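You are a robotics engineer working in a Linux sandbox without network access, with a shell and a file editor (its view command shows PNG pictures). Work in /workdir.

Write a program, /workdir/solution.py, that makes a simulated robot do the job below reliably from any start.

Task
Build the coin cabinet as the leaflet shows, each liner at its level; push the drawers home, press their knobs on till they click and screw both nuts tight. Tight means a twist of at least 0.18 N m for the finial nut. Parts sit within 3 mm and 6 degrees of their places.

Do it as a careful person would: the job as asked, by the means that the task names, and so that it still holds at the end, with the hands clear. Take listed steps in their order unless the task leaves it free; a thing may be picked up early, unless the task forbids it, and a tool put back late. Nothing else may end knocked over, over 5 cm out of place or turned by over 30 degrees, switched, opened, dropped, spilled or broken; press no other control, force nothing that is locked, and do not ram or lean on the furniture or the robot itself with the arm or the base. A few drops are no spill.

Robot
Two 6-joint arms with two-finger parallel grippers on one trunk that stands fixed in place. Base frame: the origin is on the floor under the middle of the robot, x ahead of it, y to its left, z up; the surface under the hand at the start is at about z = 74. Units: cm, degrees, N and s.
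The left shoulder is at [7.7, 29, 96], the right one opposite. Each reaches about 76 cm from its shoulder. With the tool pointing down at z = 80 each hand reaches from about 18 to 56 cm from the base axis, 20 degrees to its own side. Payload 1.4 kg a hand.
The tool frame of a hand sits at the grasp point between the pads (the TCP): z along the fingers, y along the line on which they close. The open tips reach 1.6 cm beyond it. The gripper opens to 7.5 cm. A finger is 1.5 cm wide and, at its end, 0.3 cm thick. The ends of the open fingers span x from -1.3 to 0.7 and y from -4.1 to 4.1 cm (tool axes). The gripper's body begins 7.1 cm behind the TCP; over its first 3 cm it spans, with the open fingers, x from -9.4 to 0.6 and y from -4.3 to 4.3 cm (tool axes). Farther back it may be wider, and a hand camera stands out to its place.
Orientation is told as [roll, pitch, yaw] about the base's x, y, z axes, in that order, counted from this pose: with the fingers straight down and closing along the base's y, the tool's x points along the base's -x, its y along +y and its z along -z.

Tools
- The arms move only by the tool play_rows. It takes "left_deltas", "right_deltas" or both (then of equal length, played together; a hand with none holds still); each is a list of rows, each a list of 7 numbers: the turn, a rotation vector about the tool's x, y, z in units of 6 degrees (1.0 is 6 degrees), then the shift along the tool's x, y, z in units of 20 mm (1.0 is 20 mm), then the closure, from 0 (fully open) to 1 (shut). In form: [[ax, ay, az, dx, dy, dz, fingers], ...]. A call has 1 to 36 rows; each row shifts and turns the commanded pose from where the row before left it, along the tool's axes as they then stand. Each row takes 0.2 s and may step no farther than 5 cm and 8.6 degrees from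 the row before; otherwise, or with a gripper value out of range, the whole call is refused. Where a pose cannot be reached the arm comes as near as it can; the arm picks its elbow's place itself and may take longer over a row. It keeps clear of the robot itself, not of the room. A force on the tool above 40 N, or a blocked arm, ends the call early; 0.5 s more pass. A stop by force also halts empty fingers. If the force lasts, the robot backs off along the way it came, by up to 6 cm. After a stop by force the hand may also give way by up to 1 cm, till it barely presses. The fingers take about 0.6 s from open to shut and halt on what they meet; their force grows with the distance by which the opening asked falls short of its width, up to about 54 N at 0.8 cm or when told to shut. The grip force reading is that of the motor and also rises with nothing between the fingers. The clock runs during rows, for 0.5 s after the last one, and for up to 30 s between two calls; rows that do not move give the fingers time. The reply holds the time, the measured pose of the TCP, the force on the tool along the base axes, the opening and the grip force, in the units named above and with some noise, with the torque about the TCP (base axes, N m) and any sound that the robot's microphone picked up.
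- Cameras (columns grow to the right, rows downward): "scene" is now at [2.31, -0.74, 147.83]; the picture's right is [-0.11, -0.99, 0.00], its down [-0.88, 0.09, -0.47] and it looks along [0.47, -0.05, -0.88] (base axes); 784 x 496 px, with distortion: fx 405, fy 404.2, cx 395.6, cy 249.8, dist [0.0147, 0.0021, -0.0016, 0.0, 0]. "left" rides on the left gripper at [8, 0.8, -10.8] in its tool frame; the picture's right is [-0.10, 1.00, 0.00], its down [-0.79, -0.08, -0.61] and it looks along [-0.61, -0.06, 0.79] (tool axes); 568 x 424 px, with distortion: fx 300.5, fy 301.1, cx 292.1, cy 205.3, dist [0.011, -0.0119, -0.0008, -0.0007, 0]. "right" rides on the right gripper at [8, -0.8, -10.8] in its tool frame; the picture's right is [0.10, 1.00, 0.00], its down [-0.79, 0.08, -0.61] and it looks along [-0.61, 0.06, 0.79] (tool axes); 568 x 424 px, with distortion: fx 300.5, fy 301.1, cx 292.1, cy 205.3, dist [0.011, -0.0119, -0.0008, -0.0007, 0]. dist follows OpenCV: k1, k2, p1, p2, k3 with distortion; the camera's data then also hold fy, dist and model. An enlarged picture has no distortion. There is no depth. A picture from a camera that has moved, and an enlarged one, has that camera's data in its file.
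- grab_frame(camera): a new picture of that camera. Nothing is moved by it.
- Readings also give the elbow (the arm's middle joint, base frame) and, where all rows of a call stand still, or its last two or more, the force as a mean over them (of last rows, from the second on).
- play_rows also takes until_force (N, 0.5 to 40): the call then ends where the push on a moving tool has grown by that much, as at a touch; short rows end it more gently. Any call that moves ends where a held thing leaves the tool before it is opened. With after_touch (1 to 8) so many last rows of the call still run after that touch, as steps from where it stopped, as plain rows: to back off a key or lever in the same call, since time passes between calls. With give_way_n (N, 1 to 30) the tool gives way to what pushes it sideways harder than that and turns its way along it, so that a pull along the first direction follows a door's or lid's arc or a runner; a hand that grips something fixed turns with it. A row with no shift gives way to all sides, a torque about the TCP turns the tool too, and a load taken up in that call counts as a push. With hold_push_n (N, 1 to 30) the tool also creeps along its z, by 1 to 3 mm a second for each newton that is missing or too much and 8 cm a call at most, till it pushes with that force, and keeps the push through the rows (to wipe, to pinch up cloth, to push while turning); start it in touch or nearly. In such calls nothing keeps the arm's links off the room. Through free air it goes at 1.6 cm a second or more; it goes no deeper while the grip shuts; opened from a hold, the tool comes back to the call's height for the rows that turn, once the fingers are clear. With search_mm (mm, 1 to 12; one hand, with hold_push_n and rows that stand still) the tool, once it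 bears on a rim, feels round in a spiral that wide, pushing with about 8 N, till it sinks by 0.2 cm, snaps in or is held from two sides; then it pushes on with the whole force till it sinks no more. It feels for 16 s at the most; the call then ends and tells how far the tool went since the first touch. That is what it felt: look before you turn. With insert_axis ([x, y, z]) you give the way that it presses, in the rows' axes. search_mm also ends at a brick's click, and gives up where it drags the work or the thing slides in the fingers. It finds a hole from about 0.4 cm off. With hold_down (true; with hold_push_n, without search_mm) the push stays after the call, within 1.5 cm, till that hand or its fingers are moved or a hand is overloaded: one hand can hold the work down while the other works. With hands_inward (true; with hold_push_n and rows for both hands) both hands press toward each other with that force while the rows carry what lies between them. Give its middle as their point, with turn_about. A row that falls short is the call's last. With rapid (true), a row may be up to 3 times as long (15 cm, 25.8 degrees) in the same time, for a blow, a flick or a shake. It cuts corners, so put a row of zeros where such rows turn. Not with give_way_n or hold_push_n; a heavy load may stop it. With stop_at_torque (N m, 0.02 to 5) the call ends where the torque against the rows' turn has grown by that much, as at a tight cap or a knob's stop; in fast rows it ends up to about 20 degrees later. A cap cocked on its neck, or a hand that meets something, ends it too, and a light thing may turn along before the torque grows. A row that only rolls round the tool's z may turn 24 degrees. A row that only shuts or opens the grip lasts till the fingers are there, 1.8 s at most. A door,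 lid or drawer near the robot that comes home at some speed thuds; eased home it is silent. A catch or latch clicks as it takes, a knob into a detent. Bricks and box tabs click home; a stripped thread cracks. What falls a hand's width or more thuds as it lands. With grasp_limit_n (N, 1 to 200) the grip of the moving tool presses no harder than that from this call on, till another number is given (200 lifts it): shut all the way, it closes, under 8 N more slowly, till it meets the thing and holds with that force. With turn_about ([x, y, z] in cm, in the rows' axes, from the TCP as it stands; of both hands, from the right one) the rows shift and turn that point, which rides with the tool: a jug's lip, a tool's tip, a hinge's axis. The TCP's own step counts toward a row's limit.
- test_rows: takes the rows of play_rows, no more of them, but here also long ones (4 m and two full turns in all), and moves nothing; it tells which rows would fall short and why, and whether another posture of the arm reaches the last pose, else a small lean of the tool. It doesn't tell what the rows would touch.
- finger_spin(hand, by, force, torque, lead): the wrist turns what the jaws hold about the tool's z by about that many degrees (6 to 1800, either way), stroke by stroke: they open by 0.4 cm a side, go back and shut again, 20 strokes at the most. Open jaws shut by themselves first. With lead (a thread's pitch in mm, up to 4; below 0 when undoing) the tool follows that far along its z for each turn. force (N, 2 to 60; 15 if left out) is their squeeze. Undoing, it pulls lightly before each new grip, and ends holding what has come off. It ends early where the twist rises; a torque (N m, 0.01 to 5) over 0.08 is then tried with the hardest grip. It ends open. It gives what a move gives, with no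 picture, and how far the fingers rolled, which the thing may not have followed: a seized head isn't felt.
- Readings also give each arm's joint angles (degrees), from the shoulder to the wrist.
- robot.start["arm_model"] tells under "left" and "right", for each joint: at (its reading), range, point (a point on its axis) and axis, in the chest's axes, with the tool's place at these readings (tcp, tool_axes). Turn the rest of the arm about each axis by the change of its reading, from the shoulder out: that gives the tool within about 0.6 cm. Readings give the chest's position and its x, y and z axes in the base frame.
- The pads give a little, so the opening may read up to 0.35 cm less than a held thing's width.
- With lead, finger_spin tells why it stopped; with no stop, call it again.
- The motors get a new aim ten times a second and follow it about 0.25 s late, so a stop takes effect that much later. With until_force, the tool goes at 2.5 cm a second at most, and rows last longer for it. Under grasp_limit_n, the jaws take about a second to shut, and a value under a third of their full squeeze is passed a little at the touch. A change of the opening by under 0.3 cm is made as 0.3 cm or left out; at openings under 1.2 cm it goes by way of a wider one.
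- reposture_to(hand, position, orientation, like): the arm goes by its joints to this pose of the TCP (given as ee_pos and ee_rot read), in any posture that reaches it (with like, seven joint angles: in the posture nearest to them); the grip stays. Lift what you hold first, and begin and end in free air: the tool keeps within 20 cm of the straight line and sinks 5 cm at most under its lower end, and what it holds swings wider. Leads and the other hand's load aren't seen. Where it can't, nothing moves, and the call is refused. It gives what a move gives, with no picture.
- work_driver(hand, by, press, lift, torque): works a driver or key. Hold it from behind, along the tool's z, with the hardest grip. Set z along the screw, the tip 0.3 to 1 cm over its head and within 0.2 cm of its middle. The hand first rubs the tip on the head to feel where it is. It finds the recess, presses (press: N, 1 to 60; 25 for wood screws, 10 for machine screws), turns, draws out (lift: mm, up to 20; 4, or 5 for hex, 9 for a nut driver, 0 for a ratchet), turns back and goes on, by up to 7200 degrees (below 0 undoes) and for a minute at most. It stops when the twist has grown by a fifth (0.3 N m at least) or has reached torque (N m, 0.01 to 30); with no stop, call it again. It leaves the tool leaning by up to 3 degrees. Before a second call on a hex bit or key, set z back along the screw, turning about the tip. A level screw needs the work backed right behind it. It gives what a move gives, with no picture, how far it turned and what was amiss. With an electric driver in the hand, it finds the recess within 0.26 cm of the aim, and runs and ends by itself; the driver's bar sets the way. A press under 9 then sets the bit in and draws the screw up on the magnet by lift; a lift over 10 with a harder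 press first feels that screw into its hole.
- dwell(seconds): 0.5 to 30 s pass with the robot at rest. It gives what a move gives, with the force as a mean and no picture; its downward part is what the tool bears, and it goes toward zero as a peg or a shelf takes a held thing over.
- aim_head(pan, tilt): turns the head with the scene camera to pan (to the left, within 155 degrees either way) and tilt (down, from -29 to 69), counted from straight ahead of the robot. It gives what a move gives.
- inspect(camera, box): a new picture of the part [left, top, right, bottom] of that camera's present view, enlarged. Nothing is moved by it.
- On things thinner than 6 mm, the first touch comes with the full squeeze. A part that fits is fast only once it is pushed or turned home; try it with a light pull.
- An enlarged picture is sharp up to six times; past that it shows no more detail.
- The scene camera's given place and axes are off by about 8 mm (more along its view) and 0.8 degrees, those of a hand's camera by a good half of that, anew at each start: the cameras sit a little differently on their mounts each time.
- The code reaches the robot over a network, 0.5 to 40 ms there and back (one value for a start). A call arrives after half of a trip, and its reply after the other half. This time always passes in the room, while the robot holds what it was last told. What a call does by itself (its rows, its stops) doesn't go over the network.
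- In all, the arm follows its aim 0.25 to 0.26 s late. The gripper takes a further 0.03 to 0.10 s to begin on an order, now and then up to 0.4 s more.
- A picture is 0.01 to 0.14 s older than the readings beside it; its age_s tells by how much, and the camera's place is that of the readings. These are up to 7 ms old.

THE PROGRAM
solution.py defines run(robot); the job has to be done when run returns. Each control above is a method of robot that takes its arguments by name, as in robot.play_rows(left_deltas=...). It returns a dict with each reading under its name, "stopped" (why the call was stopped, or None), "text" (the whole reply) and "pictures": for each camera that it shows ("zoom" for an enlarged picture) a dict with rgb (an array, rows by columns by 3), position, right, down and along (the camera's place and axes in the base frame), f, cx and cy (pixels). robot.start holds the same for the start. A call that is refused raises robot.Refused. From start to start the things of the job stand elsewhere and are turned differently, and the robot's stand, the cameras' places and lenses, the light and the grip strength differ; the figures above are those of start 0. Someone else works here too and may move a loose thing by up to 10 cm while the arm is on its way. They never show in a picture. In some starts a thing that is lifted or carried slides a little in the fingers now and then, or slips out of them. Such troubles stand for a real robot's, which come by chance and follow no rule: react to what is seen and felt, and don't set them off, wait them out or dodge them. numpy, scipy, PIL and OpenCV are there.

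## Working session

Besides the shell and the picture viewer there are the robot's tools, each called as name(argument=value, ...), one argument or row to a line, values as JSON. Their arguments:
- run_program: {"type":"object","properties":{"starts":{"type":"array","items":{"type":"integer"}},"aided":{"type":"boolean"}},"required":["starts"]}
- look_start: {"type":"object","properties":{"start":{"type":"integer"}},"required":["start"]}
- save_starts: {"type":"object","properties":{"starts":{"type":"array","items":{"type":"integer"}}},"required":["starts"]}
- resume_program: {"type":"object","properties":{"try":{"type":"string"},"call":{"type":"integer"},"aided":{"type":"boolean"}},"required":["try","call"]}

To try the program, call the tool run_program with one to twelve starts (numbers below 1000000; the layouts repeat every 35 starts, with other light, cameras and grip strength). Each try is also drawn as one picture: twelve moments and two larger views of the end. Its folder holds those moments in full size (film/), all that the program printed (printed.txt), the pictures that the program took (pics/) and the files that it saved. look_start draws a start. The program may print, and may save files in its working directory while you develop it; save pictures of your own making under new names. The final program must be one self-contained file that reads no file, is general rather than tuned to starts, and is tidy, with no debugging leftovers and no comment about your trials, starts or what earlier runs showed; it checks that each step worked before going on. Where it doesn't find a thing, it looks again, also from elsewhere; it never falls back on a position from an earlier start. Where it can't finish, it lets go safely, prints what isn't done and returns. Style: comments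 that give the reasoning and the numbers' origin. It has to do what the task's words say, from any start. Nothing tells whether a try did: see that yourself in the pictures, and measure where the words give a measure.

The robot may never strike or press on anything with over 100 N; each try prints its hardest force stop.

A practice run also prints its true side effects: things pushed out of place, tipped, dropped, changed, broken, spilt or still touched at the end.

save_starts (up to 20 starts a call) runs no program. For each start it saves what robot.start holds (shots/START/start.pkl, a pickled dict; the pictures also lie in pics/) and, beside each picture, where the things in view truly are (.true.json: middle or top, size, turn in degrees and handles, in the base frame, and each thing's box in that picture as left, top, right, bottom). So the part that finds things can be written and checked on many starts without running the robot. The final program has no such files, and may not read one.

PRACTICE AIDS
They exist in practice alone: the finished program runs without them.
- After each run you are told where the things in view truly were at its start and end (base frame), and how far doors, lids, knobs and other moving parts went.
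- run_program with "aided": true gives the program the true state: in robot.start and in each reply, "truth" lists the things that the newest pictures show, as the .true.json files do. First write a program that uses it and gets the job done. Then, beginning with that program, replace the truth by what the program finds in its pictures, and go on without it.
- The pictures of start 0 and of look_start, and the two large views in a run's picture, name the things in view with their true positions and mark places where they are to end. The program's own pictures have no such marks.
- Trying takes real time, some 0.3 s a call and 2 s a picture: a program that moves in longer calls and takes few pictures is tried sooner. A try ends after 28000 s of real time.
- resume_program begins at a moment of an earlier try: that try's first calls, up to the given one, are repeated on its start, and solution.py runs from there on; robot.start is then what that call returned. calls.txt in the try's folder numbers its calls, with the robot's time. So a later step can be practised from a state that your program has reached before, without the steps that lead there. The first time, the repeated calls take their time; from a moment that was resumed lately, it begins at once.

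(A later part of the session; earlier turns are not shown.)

```bash
cd /workdir; head -c 16000 src/j_hands.py
```

```text
# ---------------------------------------------------------------------------
# Handling: taking a part, carrying it, feeding it into its seat and letting go
# ---------------------------------------------------------------------------
PARK = np.array([10.0, -30, 95, 80, 0, 0])     # the hand is high, close in and out of the head's view
NUDGED = spread((0.15, 0.15, 0.005), (0.03, 0.03, 0.7))      # the doubt in a thing that may have been touched
# The pads fix a held part's place across the fingers; it may slide and swivel between them.
IN_HAND, SLID = spread((0.25, 0.08, 0.25), (0.7, 2.5, 0.7)), spread((0.9, 0.1, 0.9), (1, 10, 1))


class Seat:
    """Where a part goes, and how.

    where() gives its pose from what was last seen of the hosts, a dict of their doubts. It comes in
    against out, a direction in that pose's frame, and meets something that has to fit at each
    of the gates (cm from home). It is let go at one of the shorts (cm from home), after it has
    been lowered by sink. Until just before the first gate it keeps aside by a vector.
    """

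    def __init__(self, where, hosts=None, gates=(), out=EZ, shorts=(0,), air=1.0, sink=0.0, aside=(0, 0, 0)):
        self.where, self.hosts, self.gates, self.out, self.shorts = where, hosts or {}, gates, out, shorts
        self.first, self.sink, self.aside = max(gates, default=0), sink, np.array(aside)
        self.hover = max(self.first, 0.3) + air

    def pose(self, depth, twin):
        return self.where() @ pose(depth * self.out + np.interp(depth - self.first, (0.45, 1.1), (0, 1)) * self.aside) @ twin

    def depth(self, part):
        return at(inv(self.where()), part.world[:3, 3]) @ self.out

    def outward(self):
        return self.where()[:3, :3] @ self.out

    def stops(self, kind):
        return [Stop(self.pose(short, S), self.outward() * (self.hover - short), 0.15 * short, S, short)
                for S in twins(kind) for short in self.shorts]

    def rest(self, depth, twin=np.eye(4)):
        """The pose in which a part that is let go at this depth comes to rest."""
        return shifted(self.pose(depth, twin), -self.sink * EZ)

    def off(self, part, short=0):
        """How far the worst corner of the part lies from its place; for a round part, the worst end."""
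        points = part.shape.corners * ((0, 0, 1) if isinstance(part.shape, Turned) else 1)
        places = [at(self.rest(short, S), points) for S in twins(part.kind)]
        return np.linalg.norm(places - at(part.world, points), axis=2).max(1).min()

    def takes(self, part):
        """Whether the part was seen in its place. If so, its height and tilt are the seat's from now on."""
        depth = np.clip(self.depth(part), 0, max(self.shorts) and max(self.shorts) + 0.5)
        if self.off(part, depth) > (0.6 if self.gates else 1.5):
            return False
        T = min((self.rest(depth, S) for S in twins(part.kind)), key=lambda T: apart(T, part.world)[1])
        part.move_to(nudged(T, gap(part.world, T) * (1, 1, 0, 0, 0, 1)))
        return True


class Hands(Bench):
    def __init__(self, robot):
        super().__init__(robot)
        self.grips = grip_table()

    def clicked(self):
        """Whether a knob has been heard to snap in during the present step."""
        return any('snap' in arm.heard for arm in self.arms)

    def travel(self, arm, goal, must=True):
        """Go to the posture through free air. Returns whether there was a way."""
        cargo = upright = None
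        if arm.held:
            cargo = np.vstack([skin(p, arm.tool.T) for p in self.parts if arm.tool in p.lineage()])
            upright = arm.held.T[:3, 2] if arm.held.kind == 'drawer' else None
        way = arm.route(goal, self.obstacles(arm.tool), arm.opening, cargo, upright)
        if way is None and must:
            raise Trouble(f'the {arm.name} arm has no free way')
        if way is None:
            return False
        arm.follow(way[1:], 12 if arm.held else 18)
        log('travel', arm.name, len(way) - 1, 'legs to', arm.tool.T[:3, 3], goal.round(), 'lag', arm.aim - arm.q)  #DBG
        return True

    def park(self, arm):
        goal = PARK * (arm.side, 1, 1, 1, 1, 1)
        if np.abs(arm.q - goal).max() > 4:
            self.travel(arm, goal)

    def get_bearings(self, arm, tray):
        """The readings are some degrees off; views of the tray from well above it show by how much."""
        for yaws, lean in (((0, 20, 40), 10), ((-50, -35, -20, 50, 70), -10)):
            q, slack = arm.backward(np.array([pose((min(tray.T[0, 3] - 6, 38), np.clip(tray.T[1, 3], -34, 34), 97),
                                                   rot(EZ, arm.side * yaw) @ rot(EY, 180 + lean)) for yaw in yaws]))
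            self.travel(arm, q[(np.minimum(slack, 5) - 0.01 * np.arange(len(q)) - 5 * arm.unlucky(q)).argmax()])
            if not self.look([arm], {}):
                raise Trouble(f'the {arm.name} hand does not recognise its tray')
        log('errors', arm.errors[:6] * (1, 1, 1, 57, 57, 57), arm.errors[6:])  #DBG

    def best_opening(self, arm, part, T, grip):
        """The opening that leaves the fingers most room as they come to the pose T or leave it."""
        q, width = arm.reach([drawn_back(T, d) for d in spaced(0, grip.back, 1)]), grip.width
        bodies = self.obstacles(part) if isinstance(part.shape, Turned) else self.obstacles()
        spares = np.minimum([SPARE, 0.55, 0.7, 0.9], (FULL_OPENING - width) / 2)
        room = [min(arm.room(q, bodies, width + 2 * s, wary=False).min(), s) + 0.1 * s for s in spares]
        return width + 2 * spares[np.argmax(room)]

    def see_loose(self, arm, part):
        """Measure a part that lies before the hand."""
        around = at(part.world, corners(part.shape.bounds[0] - 1, part.shape.bounds[1] + 1))
        aslant = part.kind in WELL_RADII and part.world[2, 2] < math.cos(math.radians(2))
        focus = {part: resting(0.3, 2.5, 0.4 if aslant else 0.06)}
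        if not (isinstance(part.shape, Turned) and part.parent is None):
            seen = self.look([arm], focus, around, around if isinstance(part.shape, Turned) else None)
            part.doubted = not seen
        # Half of a small round outline finds some edge in any attitude, so a fit that is less than good has to beat the others.
        elif not (seen := self.look([arm], focus, around, around, 0.78)):
            point, R = part.middle, part.T[:3, :3]
            self.measure([arm], {})
            if not self.spot(part, [part.T, *self.attitudes(part.kind, *point[:2])], None, (0.4, 8), 0.58):
                self.false_leads.append(point)
            elif part.T[:3, 2] @ R[:, 2] > math.cos(math.radians(15)):
                part.T, seen = pose(part.T[:3, 3], shortest_turn(R[:, 2], part.T[:3, 2]) @ R), True
        if not seen:
            raise Trouble(f'the {part.name} is not where or as it was')

    def close_on(self, arm, part, grip, hold, force=200):
        """Bring the fingers round the part, by sight, and shut them. hold() is the hand's pose for that."""
        def short(distance):
            return drawn_back(hold(), distance)

        opening = self.best_opening(arm, part, hold(), grip)
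        arm.open_to(opening)
        self.travel(arm, arm.reach(short(grip.back)))
        for _ in range(3):
            self.see_loose(arm, part)
            far = arm.miss(short(grip.back), TIPS) > 0.8
            arm.settle(short(grip.back), within=0.2, tries=2)
            if not far:
                break
        arm.slide(short(0.4))
        arm.settle(hold(), within=0.1, tries=4)
        log(' at grip, miss', gap(arm.tool.T, hold()) * (1, 1, 1, 57, 57, 57), 'opening %.2f' % opening)  #DBG
        self.pinch(arm, part, grip, force)

    def pinch(self, arm, part, grip, force):
        opening = arm.opening
        arm.open_to(0, grasp_limit_n=force)
        log(' closed', arm.opening)  #DBG
        if not max(grip.width - (0.4 if force == 200 else 1), grip.width / 3) < arm.opening < grip.width + 0.3:
            arm.open_to(opening)
            arm.slide(drawn_back(arm.tool.T, grip.back))
            raise Trouble(f'the fingers missed the {part.name}')

    def take(self, part, move):
        arm, grip, stop = move.arm, move.grip, move.start
        part.T = part.T @ stop.twin
        log('TAKE', part.name, arm.name, 'score %.1f' % move.score, 'tcp', grip.T[:3, 3], 'z', grip.T[:3, 2], 'x', grip.T[:3, 0], 'to', move.end.T[:3, 3], round(yaw_of(move.end.T)))  #DBG
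        self.park(arm.other)
        self.close_on(arm, part, grip, lambda: part.world @ grip.T)
        part.attach(arm.tool)
        arm.held, arm.grip, part.way_out = part, grip, None
        # The pads have squared the part up; only its place along them and its swivel stay as they were.
        off = part.T @ grip.T
        part.T = pose(off[:3, 3] * (1, 0, 1), rot(EY, math.degrees(rotvec(off)[1]))) @ inv(grip.T)
        arm.slide(shifted(arm.tool.T, stop.out + 0.3 * EZ), 4)
        self.check_grip(arm)

    def play_both(self, aims):
        """Run both arms through as many aims. Returns why they were stopped, if they were."""
        for i in range(0, len(aims[0]), 36):
            rows = {arm.name + '_deltas': arm.rows(own[i:i + 36]) for arm, own in zip(self.arms, aims)}
            if stopped := self.left.heed(self.robot.play_rows(**rows)):
                self.right.aim = self.right.q
                return stopped
        return None

    def carry_plinth(self, goal, height):
        """Lift the plinth by both rods, since it would swing round one, and set it down at the goal.

        The hands hold the rods at the height and keep their bearing; the rods roll between the pads.
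        """
        plinth, lift = self.plinth, 3.5 * EZ
        midway = nudged(plinth.T, gap(goal, plinth.T) / 2)
        holds = []
        for arm in self.arms:
            rod = (0, arm.side * math.copysign(ROD_Y, midway[1, 1]), height)
            # The hands come from their own sides, so that the arms keep apart when the rods stand in a row.
            grips = [Grip(pose(R=rot(EZ, -arm.side * heading) @ rot(EY, 90 + dip)), 0.5, max(0, 60 - heading) / 15, 3.3)
                     for heading in range(20, 81, 10) for dip in (15, 30, 45)]
            stops = [Stop(pose(at(T, rod)), lift) for T in (plinth.T, midway, goal)]
            grip = best_grip([arm], stops, grips, self.obstacles(plinth))[1]
            holds.append(lambda T, rod=rod, grip=grip: pose(at(T, rod)) @ grip.T)
            self.close_on(arm, plinth, grip, lambda: holds[-1](plinth.T))
        lags = np.zeros((2, 3))
        for way in ([plinth.T, shifted(plinth.T, lift), shifted(goal, lift)], [shifted(goal, lift), shifted(goal, -0.5 * EZ)]):
            way = [T for A, B in zip(way, way[1:]) for T in line(A, B, 0.9)]
            stopped = self.play_both([arm.reach([shifted(hold(T), lag * min(1, (i + 1) / 3)) for i, T in enumerate(way)])
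                                      for arm, hold, lag in zip(self.arms, holds, lags)])
            if stopped:
                break
            # The load pulls the hands off their aims; that is made up for on the way down.
            lags[:, :2] = np.mean([(hold(way[-1]) - arm.tool.T)[:2, 3] for arm, hold in zip(self.arms, holds)], 0)
        log(' carried', *[gap(a.tool.T, h(goal)) * (1, 1, 1, 57, 57, 57) for a, h in zip(self.arms, holds)], [a.opening for a in self.arms])  #DBG
        # Where the hands have got to tells where the plinth is, also if they were stopped on the way.
        left, right = (arm.tool.T[:3, 3] for arm in self.arms)
        along = (left - right) * np.sign(midway[1, 1])
        plinth.T = flat_pose(*(left + right)[:2] / 2, TABLE_Z, math.degrees(math.atan2(-along[0], along[1])))
        for arm in self.arms:
            if stopped:
                arm.slide(shifted(arm.tool.T, (TABLE_Z + height - arm.tool.T[2, 3]) * EZ), 3)
            arm.relax()
        for arm in self.arms:
            arm.open_to(3)
            arm.slide(drawn_back(arm.tool.T, 4))
        if not self.look(self.arms, {plinth: 9 * NUDGED}, at(plinth.T, plinth.shape.corners)):
            raise Trouble('the plinth is not seen where it was set down')

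    def check_grip(self, arm):
        if not arm.holds():
            part, arm.held = arm.held, None
            part.attach(None)
            part.found = False
            raise Trouble(f'the {part.name} has slipped out of the {arm.name} hand')

    def spots(self, part, barred=()):
        """Free, level places between and on the trays where the part can wait, clear of the barred bodies."""
        frame, stops, lo, hi = self.between, [], *part.shape.bounds
        for x, y in itertools.product(np.arange(-16, 17, 4), np.arange(-56, 41, 4)):
            point = at(frame, (x, y, 0))
            level = self.level_at(point)
            for yaw, tilt in itertools.product(range(0, 360, 30), {'knob': [90], 'nut': [0, 90]}.get(part.kind, [0])):
                T = tilted(part.kind, *point[:2], level, yaw, tilt) if tilt else \
                    flat_pose(*point[:2], level, yaw) @ pose(-(lo + hi) / 2 * (1, 1, 0))
                outline = at(T, corners(lo - 0.7, hi + 0.7))
                if all(self.level_at(c) == level for c in outline[::2]) and at(inv(frame), outline)[:, 0].min() > TABLE_FRONT + 0.5:
                    stops.append(Stop(T, 1.5 * EZ, 0.01 * abs(y) + tilt / 200 * (part.kind == 'nut'), np.eye(4)))
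        balls = skin(part, part.world)
        others = [b for b in self.obstacles(part) if b not in (self.fixtures['table'], *self.trays.values())]
        room = clearance(placed(balls, np.array([s.T for s in stops])), balls[:, 3], others + self.holders + list(barred))
        return [s for s, r in zip(stops, room) if r > 1.0]

    def set_aside(self, part, spots):
        move = self.plan(part, spots, list) if spots else None
        if move is None:
            raise Trouble(f'there is no place to set the {part.name} aside')
        self.take(part, move)
        self.set_down(move.arm, move.end)

    def best_stop(self, arm, stops):
        """The stop that the arm serves best with the grip that it has, or None."""
        score = ease(arm, stops, [Grip(inv(arm.held.T), arm.grip.width, 0, arm.grip.back)], self.obstacles(arm.tool))[:, 0]
        return stops[score.argmax()] if np.isfinite(score.max()) else None

    def plan(self, part, ends, spots):
        return best_move(self.arms, self.grips[part.kind], pick_stops(part), ends, self.obstacles(part), spots)

    def set_down(self, arm, spot):
        self.put(arm, Seat(lambda: spot.T, out=spot.T[2, :3]), Stop(spot.T, spot.out, twin=spot.twin, short=0), None)

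    def fetch(self, part, seat):
        """Get the part into a hand that can take it to the seat. Returns that arm and its stop there."""
        for _ in range(3):
            arm, spot = next((a for a in self.arms if a.held is part), None), None
            ends = seat.stops(part.kind)
            if arm is None:
                move = self.plan(part, ends, lambda: self.spots(part))
                if move is None:
                    raise Trouble(f'no hand can bring the {part.name} to its place')
                self.take(part, move)
                arm, spot = move.arm, None if move.end in ends else move.end
            if spot is None:
                end = self.best_stop(arm, seat.stops(part.kind))
                if end is not None:
                    return arm, end
                spot = self.best_stop(arm, self.spots(part))
                if spot is None:
                    raise Trouble(f'there is no place to change the grip on the {part.name}')
            self.set_down(arm, spot)
        raise Trouble(f'no grip on the {part.name} suits its place')

    def watch(self, arm, point, subjects=(), postures=(), distances=(7, 11, 16), outward=EZ):
        """Bring the free hand's camera to where it sees the point from another side than the head does.

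        The subjects should show round the point, from its outward 
```

```bash
cd /workdir; tail -c +16001 src/j_hands.py
```

```text
side, and the other arm needs room at each of its postures.
        """
        turns = [rot(EZ, azimuth) @ rot(EY, 90 + dip) @ rot(EZ, roll)
                 for azimuth in range(-120, 121, 15) for dip in (10, 30, 50, 70) for roll in range(0, 360, 45)]
        # These places in the tool's frame show in the free half of the picture, well beyond the fingertips.
        T = np.array([pose(point, R) @ pose((0.45 * (d - 7), 0, -d)) for R in turns for d in distances])
        q, slack = arm.backward(T)
        eyes = at_many(T, arm.camera.T[:3, 3])
        sine = np.linalg.norm(np.cross(unit(point - eyes), unit(point - self.head.T[:3, 3])), axis=1)
        score = sine - 0.02 * np.linalg.norm(point - eyes, axis=1) - 0.0005 * np.abs(q - arm.q).sum(1) - 0.5 * arm.unlucky(q)
        score -= 0.8 * np.clip(0.3 - unit(eyes - point) @ outward, 0, 1)
        order = [k for k in np.argsort(-score) if slack[k] > 8 and sine[k] > 0.5][:400]
        worker, here = arm.other, arm.other.q
        for worker.q in [*postures, here]:
            worker.tool.T = worker.forward(worker.q)[1]
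            order = [k for k, room in zip(order, arm.room(q[order], self.obstacles(), FULL_OPENING)) if room > 1.25] if order else []
        centres, radii = worker.balls()
        marks = [at(s.world, s.shape.outline(at(inv(s.world), self.head.T[:3, 3]))[0]) for s in subjects]
        marks = [m[np.argsort(np.linalg.norm(m - point, axis=1))[:300:6]] for m in marks]

        def shown(eye, points):
            rays = unit(points - eye)
            along = np.clip((centres - eye) @ rays.T, 0, np.linalg.norm(points - eye, axis=1))
            cut = (np.linalg.norm(eye + along[..., None] * rays - centres[:, None], axis=2) < radii[:, None]).any(0)
            return np.mean(~cut & ~hidden(points, eye, self.things()))

        order = sorted(order[:90], key=lambda k: -score[k] - 0.4 * sum(math.log(shown(eyes[k], m) + 0.02) for m in marks))
        arm.open_to(FULL_OPENING)
        for k in order[:3]:
            log(' watch', arm.name, 'from', eyes[k] - point, 'sine %.2f' % sine[k], [round(shown(eyes[k], m), 2) for m in marks])  #DBG
            if self.travel(arm, q[k], must=False):
                return True
        return False

    def nose(self, part, seat, twin):
        """The corners of the end that goes in first, in the part's frame."""
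        return part.shape.corners[np.argsort(part.shape.corners @ (twin[:3, :3].T @ seat.out))[:4]]

    def see_held(self, arms, seat, points, shaken=False):
        """Measure the held part against its hosts, with a close look at these points of it. Returns whether it was seen.

        Hosts that have been shaken may lie well off their places.
        """
        self.check_grip(arms[0])
        part, wide = arms[0].held, {host: 12 * doubt for host, doubt in seat.hosts.items()}
        around = at(part.world, corners(points.min(0) - 2, points.max(0) + 2))
        if self.look(arms, {**(wide if shaken else seat.hosts), part: IN_HAND}, around, around if isinstance(part.shape, Turned) else None):
            return True
        # The part may have swivelled about the middle of the pads.
        before, pivot = part.T, np.array([-0.4, 0, 0.8])
        for angle in (0, 20, -20, 40, -40):
            part.T = pose(pivot, rot(EY, angle)) @ pose(-pivot) @ before
            if self.measure(arms, {**wide, part: SLID}, 0.62 if angle else 0.5):
                return True
        part.T = before
        return False

    def line_up(self, arms, seat, twin, within):
        """Hold the part just clear of its seat and square to it, by sight."""
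        arm, part = arms[0], arms[0].held
        for _ in range(4):
            # A part can be set down by feel alone.
            if not self.see_held(arms, seat, self.nose(part, seat, twin)) and seat.gates:
                raise Trouble(f'the {part.name} or its place is not seen')
            goal, points = seat.pose(seat.hover, twin) @ inv(part.T), at(part.T, self.nose(part, seat, twin))
            miss = arm.miss(goal, points)
            log('  line up: miss %.2f' % miss, gap(part.world, seat.pose(seat.hover, twin)) * (1, 1, 1, 57, 57, 57))  #DBG
            arm.settle(goal, points, within, 3)
            if miss < 3 * within:
                break

    def astray(self, arm, seat, twin):
        """How far the held part's nose lies beside its way in, at the worst corner."""
        part = arm.held
        return arm.miss(seat.pose(seat.depth(part), twin) @ inv(part.T), at(part.T, self.nose(part, seat, twin)))

    def step(self, arm, seat, twin, stride, steer):
        """Move the held part in by the stride and take out the share steer of its sideways error."""
        part = arm.held
        now = seat.depth(part)
        here, *ahead = arm.reach([seat.pose(d, twin) @ inv(part.T) for d in spaced(now, now - stride, 1)])
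        arm.play(arm.paced(arm.aim + ahead - here + steer * (here - arm.q), 4))
        log('   step %.2f -> %.2f astray %.2f' % (stride, seat.depth(part), self.astray(arm, seat, twin)), gap(inv(seat.where()) @ part.world, inv(seat.where()) @ seat.pose(seat.depth(part), twin)) * (1, 1, 1, 57, 57, 57), 'lag', (arm.aim - arm.q).round(1), 'F', arm.force)  #DBG
        self.check_grip(arm)
        return now - seat.depth(part)

    def feed(self, arm, seat, twin, depth, stride, steer, patience):
        """Move the held part in to the depth. Returns False if something stops it.

        patience is by how many cm the part may fall behind its steps; 0.1 cm is 2 to 3 N downward.
        Sideways the arm is softer, and both the steps and the patience grow with that.
        """
        owed, scale = 0.0, np.clip(arm.softness(seat.outward(), arm.tool.T[:3, 3]) / 0.1, 1, 3)
        while (left := seat.depth(arm.held) - depth) > 0.04:
            asked = min(stride * math.sqrt(scale), left + 0.02 + owed)
            owed = max(0, owed + asked - self.step(arm, seat, twin, asked, steer))
            if owed > patience * scale:
                return False
            # A long part that has caught with one corner swivels in the fingers and pushes the hand aside.
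            if 1 < seat.depth(arm.held) < seat.first and self.astray(arm, seat, twin) > 0.75:
                raise Trouble(f'the {arm.held.name} has caught')
        return True

    def wiggle(self, arm, seat, twin, radius):
        """Rub the part round on what stops it, in three widening turns, until it sinks in."""
        part = arm.held
        now = seat.depth(part)
        nose = at(part.world, self.nose(part, seat, twin).mean(0))
        push = arm.lead(-2.5 * seat.outward(), nose)
        # The arm is stiff upward, so a level seat gets half the radius that way.
        sideways = seat.where()[:3, 1]
        across = np.cross(seat.outward(), sideways) * (1, 1, 0.5)
        for shares in np.linspace(0, 1, 36).reshape(3, 12):
            poses = []
            for share in shares:
                angle, r = 6 * np.pi * share, radius * (0.4 + 0.6 * share)
                T = seat.where() @ pose(now * seat.out, rot(seat.out, 3 * r * math.sin(1.6 * angle))) @ twin @ inv(part.T)
                poses.append(shifted(T, r * (math.cos(angle) * across + math.sin(angle) * sideways)))
            # While the joints keep moving, their friction cancels out: the spiral needs no lead but the push.
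            arm.play(arm.reach(poses) + push)
            log('   wiggle %.2f: %.2f' % (radius, seat.depth(part)), gap(inv(seat.where()) @ part.world, inv(seat.where()) @ seat.pose(seat.depth(part), twin)) * (1, 1, 1, 57, 57, 57), 'lag', (arm.aim - arm.q).round(1), 'F', arm.force)  #DBG
            if now - seat.depth(part) > 0.15:
                break
        arm.play(arm.paced([arm.reach(seat.pose(seat.depth(part), twin) @ inv(part.T)) + push], 4))

    def pass_gate(self, arm, seat, twin, gate, steer):
        """Ease the part through a place where it has to fit. Returns whether it went through."""
        beyond = max(gate - 0.6, gate / 2)
        for radius in (0.6, 0.9, 1.2, None):
            if self.feed(arm, seat, twin, beyond, 0.17, steer, 0.3 if radius == 0.6 else 0.4):
                return True
            if radius:
                self.wiggle(arm, seat, twin, radius)
        return False

    def feed_in(self, arm, seat, stop):
        """Take the part from its hover through the gates and home. Returns whether it got there."""
        part, twin, first = arm.held, stop.twin, seat.first
        # The joints take up their play on the way down; the last errors go just above the first gate.
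        self.feed(arm, seat, twin, first + 0.3, 0.25, 0.7, 1.2)
        for _ in range(5 * bool(seat.gates)):
            if self.astray(arm, seat, twin) > 0.08 and seat.depth(part) > first + 0.05:
                self.step(arm, seat, twin, 0.02, 0.7)
        for gate in seat.gates:
            if gate < first and not self.feed(arm, seat, twin, gate + 0.25, 0.8, 0.2, 0.7):
                return False
            if not self.pass_gate(arm, seat, twin, gate, 0.3 if gate == first else 0):
                return False
        self.feed(arm, seat, twin, stop.short + 0.3, 0.8, 0.3 * bool(seat.sink), 0.7)
        # A part that goes all the way is fed on until it bears on its seat.
        self.feed(arm, seat, twin, stop.short or -0.6, 0.17, 0, 0.25)
        if seat.depth(part) > stop.short + 0.3:
            return False
        if seat.sink:
            rest = seat.rest(seat.depth(part))
            self.feed(arm, Seat(lambda: rest), twin, 0, 0.25, 0, 0.6)
        return True

    def let_go(self, arm, host):
        part = arm.held
        arm.relax()
        part.attach(host)
        arm.held = None
        arm.open_to(self.best_opening(arm, part, arm.tool.T, arm.grip))
        arm.slide(drawn_back(arm.tool.T, arm.grip.back + 0.3))

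    def looks_home(self, arms, seat, stop):
        """A host that slid away under the push would have felt the same as a part that went in."""
        part = arms[0].held
        self.see_held(arms, seat, part.shape.corners)
        log('  fed in: off %.2f' % seat.off(part, stop.short))  #DBG
        return seat.off(part, stop.short) < 0.55

    def put(self, arm, seat, stop, host, finish=None):
        """Carry the held part to its seat, feed it in and let go. finish() fastens it or checks on it before that."""
        part, twin, arms = arm.held, stop.twin, [arm]
        log('PUT', part.name, arm.name, seat.where()[:3, 3], stop.short)  #DBG
        self.travel(arm, arm.reach(seat.pose(seat.hover + 0.4, twin) @ inv(part.T)))
        if seat.gates:
            way = [seat.pose(d, twin) @ inv(part.T) for d in spaced(seat.hover, stop.short, 5)]
            mouth = at(seat.pose(seat.gates[0], twin), self.nose(part, seat, twin).mean(0))
            postures = list(arm.reach(way + [drawn_back(way[-1], arm.grip.back)]))
            if self.watch(arm.other, mouth, [part, *seat.hosts], postures, outward=seat.outward()):
                arms.append(arm.other)
        for _ in range(4):
            self.line_up(arms, seat, twin, 0.12 if seat.gates else 0.3)
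            # After a stop by force the part is drawn out as after any other failure, if it is still held.
            with contextlib.suppress(Trouble):
                if self.feed_in(arm, seat, stop) and (finish is None or finish(arms, seat, stop)):
                    break
            self.check_grip(arm)
            if self.clicked():
                break
            arm.relax()
            arm.slide(shifted(arm.tool.T, seat.outward() * (seat.hover + 0.5 - seat.depth(part))), 4)
            seen = self.see_held(arms, seat, part.shape.corners, shaken=True)
            log('  drawn out', seen, seat.depth(part))  #DBG
            # A pin that has stuck in its hole draws the drawer along; the fingertips will press it on.
            if seen and part.kind == 'knob' and seat.depth(part) < 0.8 * PIN_LENGTH:
                break
        else:
            raise Trouble(f'the {part.name} does not go in')
        self.let_go(arm, host)
        around = at(part.world, part.shape.corners)
        seen = (self.look(arms, {**seat.hosts, part: spread(0.15, 1)}, around, around if isinstance(part.shape, Turned) else None)
                or self.measure(arms, {**{host: 9 * doubt for host, doubt in seat.hosts.items()}, part: spread(0.3, 2)}))
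        log(' placed', part.name, seen, 'off %.2f' % seat.off(part, stop.short), gap(inv(seat.where()) @ part.world, inv(seat.where()) @ seat.pose(stop.short, twin)) * (1, 1, 1, 57, 57, 57))  #DBG
        if not (seen and seat.takes(part)):
            raise Trouble(f'the {part.name} is not seen in its place')

    def find_in_seat(self, part, seat, host):
        """Look for a part that was let go or lost near its seat. Returns whether it is home there.

        One that has stuck on its way in counts as loose again.
        """
        arm = min(self.arms, key=lambda a: np.linalg.norm(a.base - seat.where()[:3, 3]))
        part.found, part.parent = True, host
        part.move_to(seat.rest(0))
        arms = [arm] * self.watch(arm, part.middle, [part], outward=seat.outward())
        around = at(part.world, part.shape.corners)
        self.look(arms, seat.hosts or {self.plinth: NUDGED}, around, around if isinstance(part.shape, Turned) else None)
        doubt = spread(0.15 + 0.4 * np.abs(host.world[:3, :3].T @ seat.outward()), 2)
        for depth in spaced(0, seat.first, 1.2):
            part.move_to(seat.rest(depth))
            if self.measure(arms, {**seat.hosts, part: doubt}, SEEN):
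                if seat.takes(part):
                    return True
                part.way_out = seat.outward() * (seat.hover - seat.depth(part))
                part.attach(None)
                return False
        part.attach(None)
        part.found = False
        return False

    def push(self, body, point, seat, beyond, doubt, finish=None):
        """Push the body into its seat, and try to by beyond, with the fingertips at this point of its front.

        finish() may press on from there.
        """
        def see():
            if not self.look([arm], {**seat.hosts, body: doubt}, at(body.world, body.shape.corners)):
                raise Trouble(f'the {body.name} is not seen')

        # The room is judged with the body at home and the fingers a little short of it.
        now, way_out = body.world, seat.outward() * (seat.depth(body) + 1)
        body.move_to(seat.where())
        try:
            arm, grip = best_grip(self.arms, [Stop(seat.pose(0.4, pose(point)), way_out)], pokes(), self.obstacles())
        finally:
            body.move_to(now)
        poke = pose(point) @ grip.T
        self.park(arm.other)
        arm.open_to(0, grasp_limit_n=20)
        self.travel(arm, arm.reach(seat.pose(seat.depth(body) + 1.3, poke)))
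        see()
        arm.settle(seat.pose(seat.depth(body) + 0.6, poke), within=0.2, tries=2)
        arm.slide(seat.pose(0.3, poke), 3)
        arm.settle(seat.pose(-beyond, poke), within=0.08, tries=4)
        log(' pushed', gap(arm.tool.T, seat.pose(0, poke)) * (1, 1, 1, 57, 57, 57), arm.force)  #DBG
        if finish:
            finish(arm)
        arm.relax()
        arm.slide(seat.pose(2.5, poke))
        body.move_to(seat.where())
        see()
```

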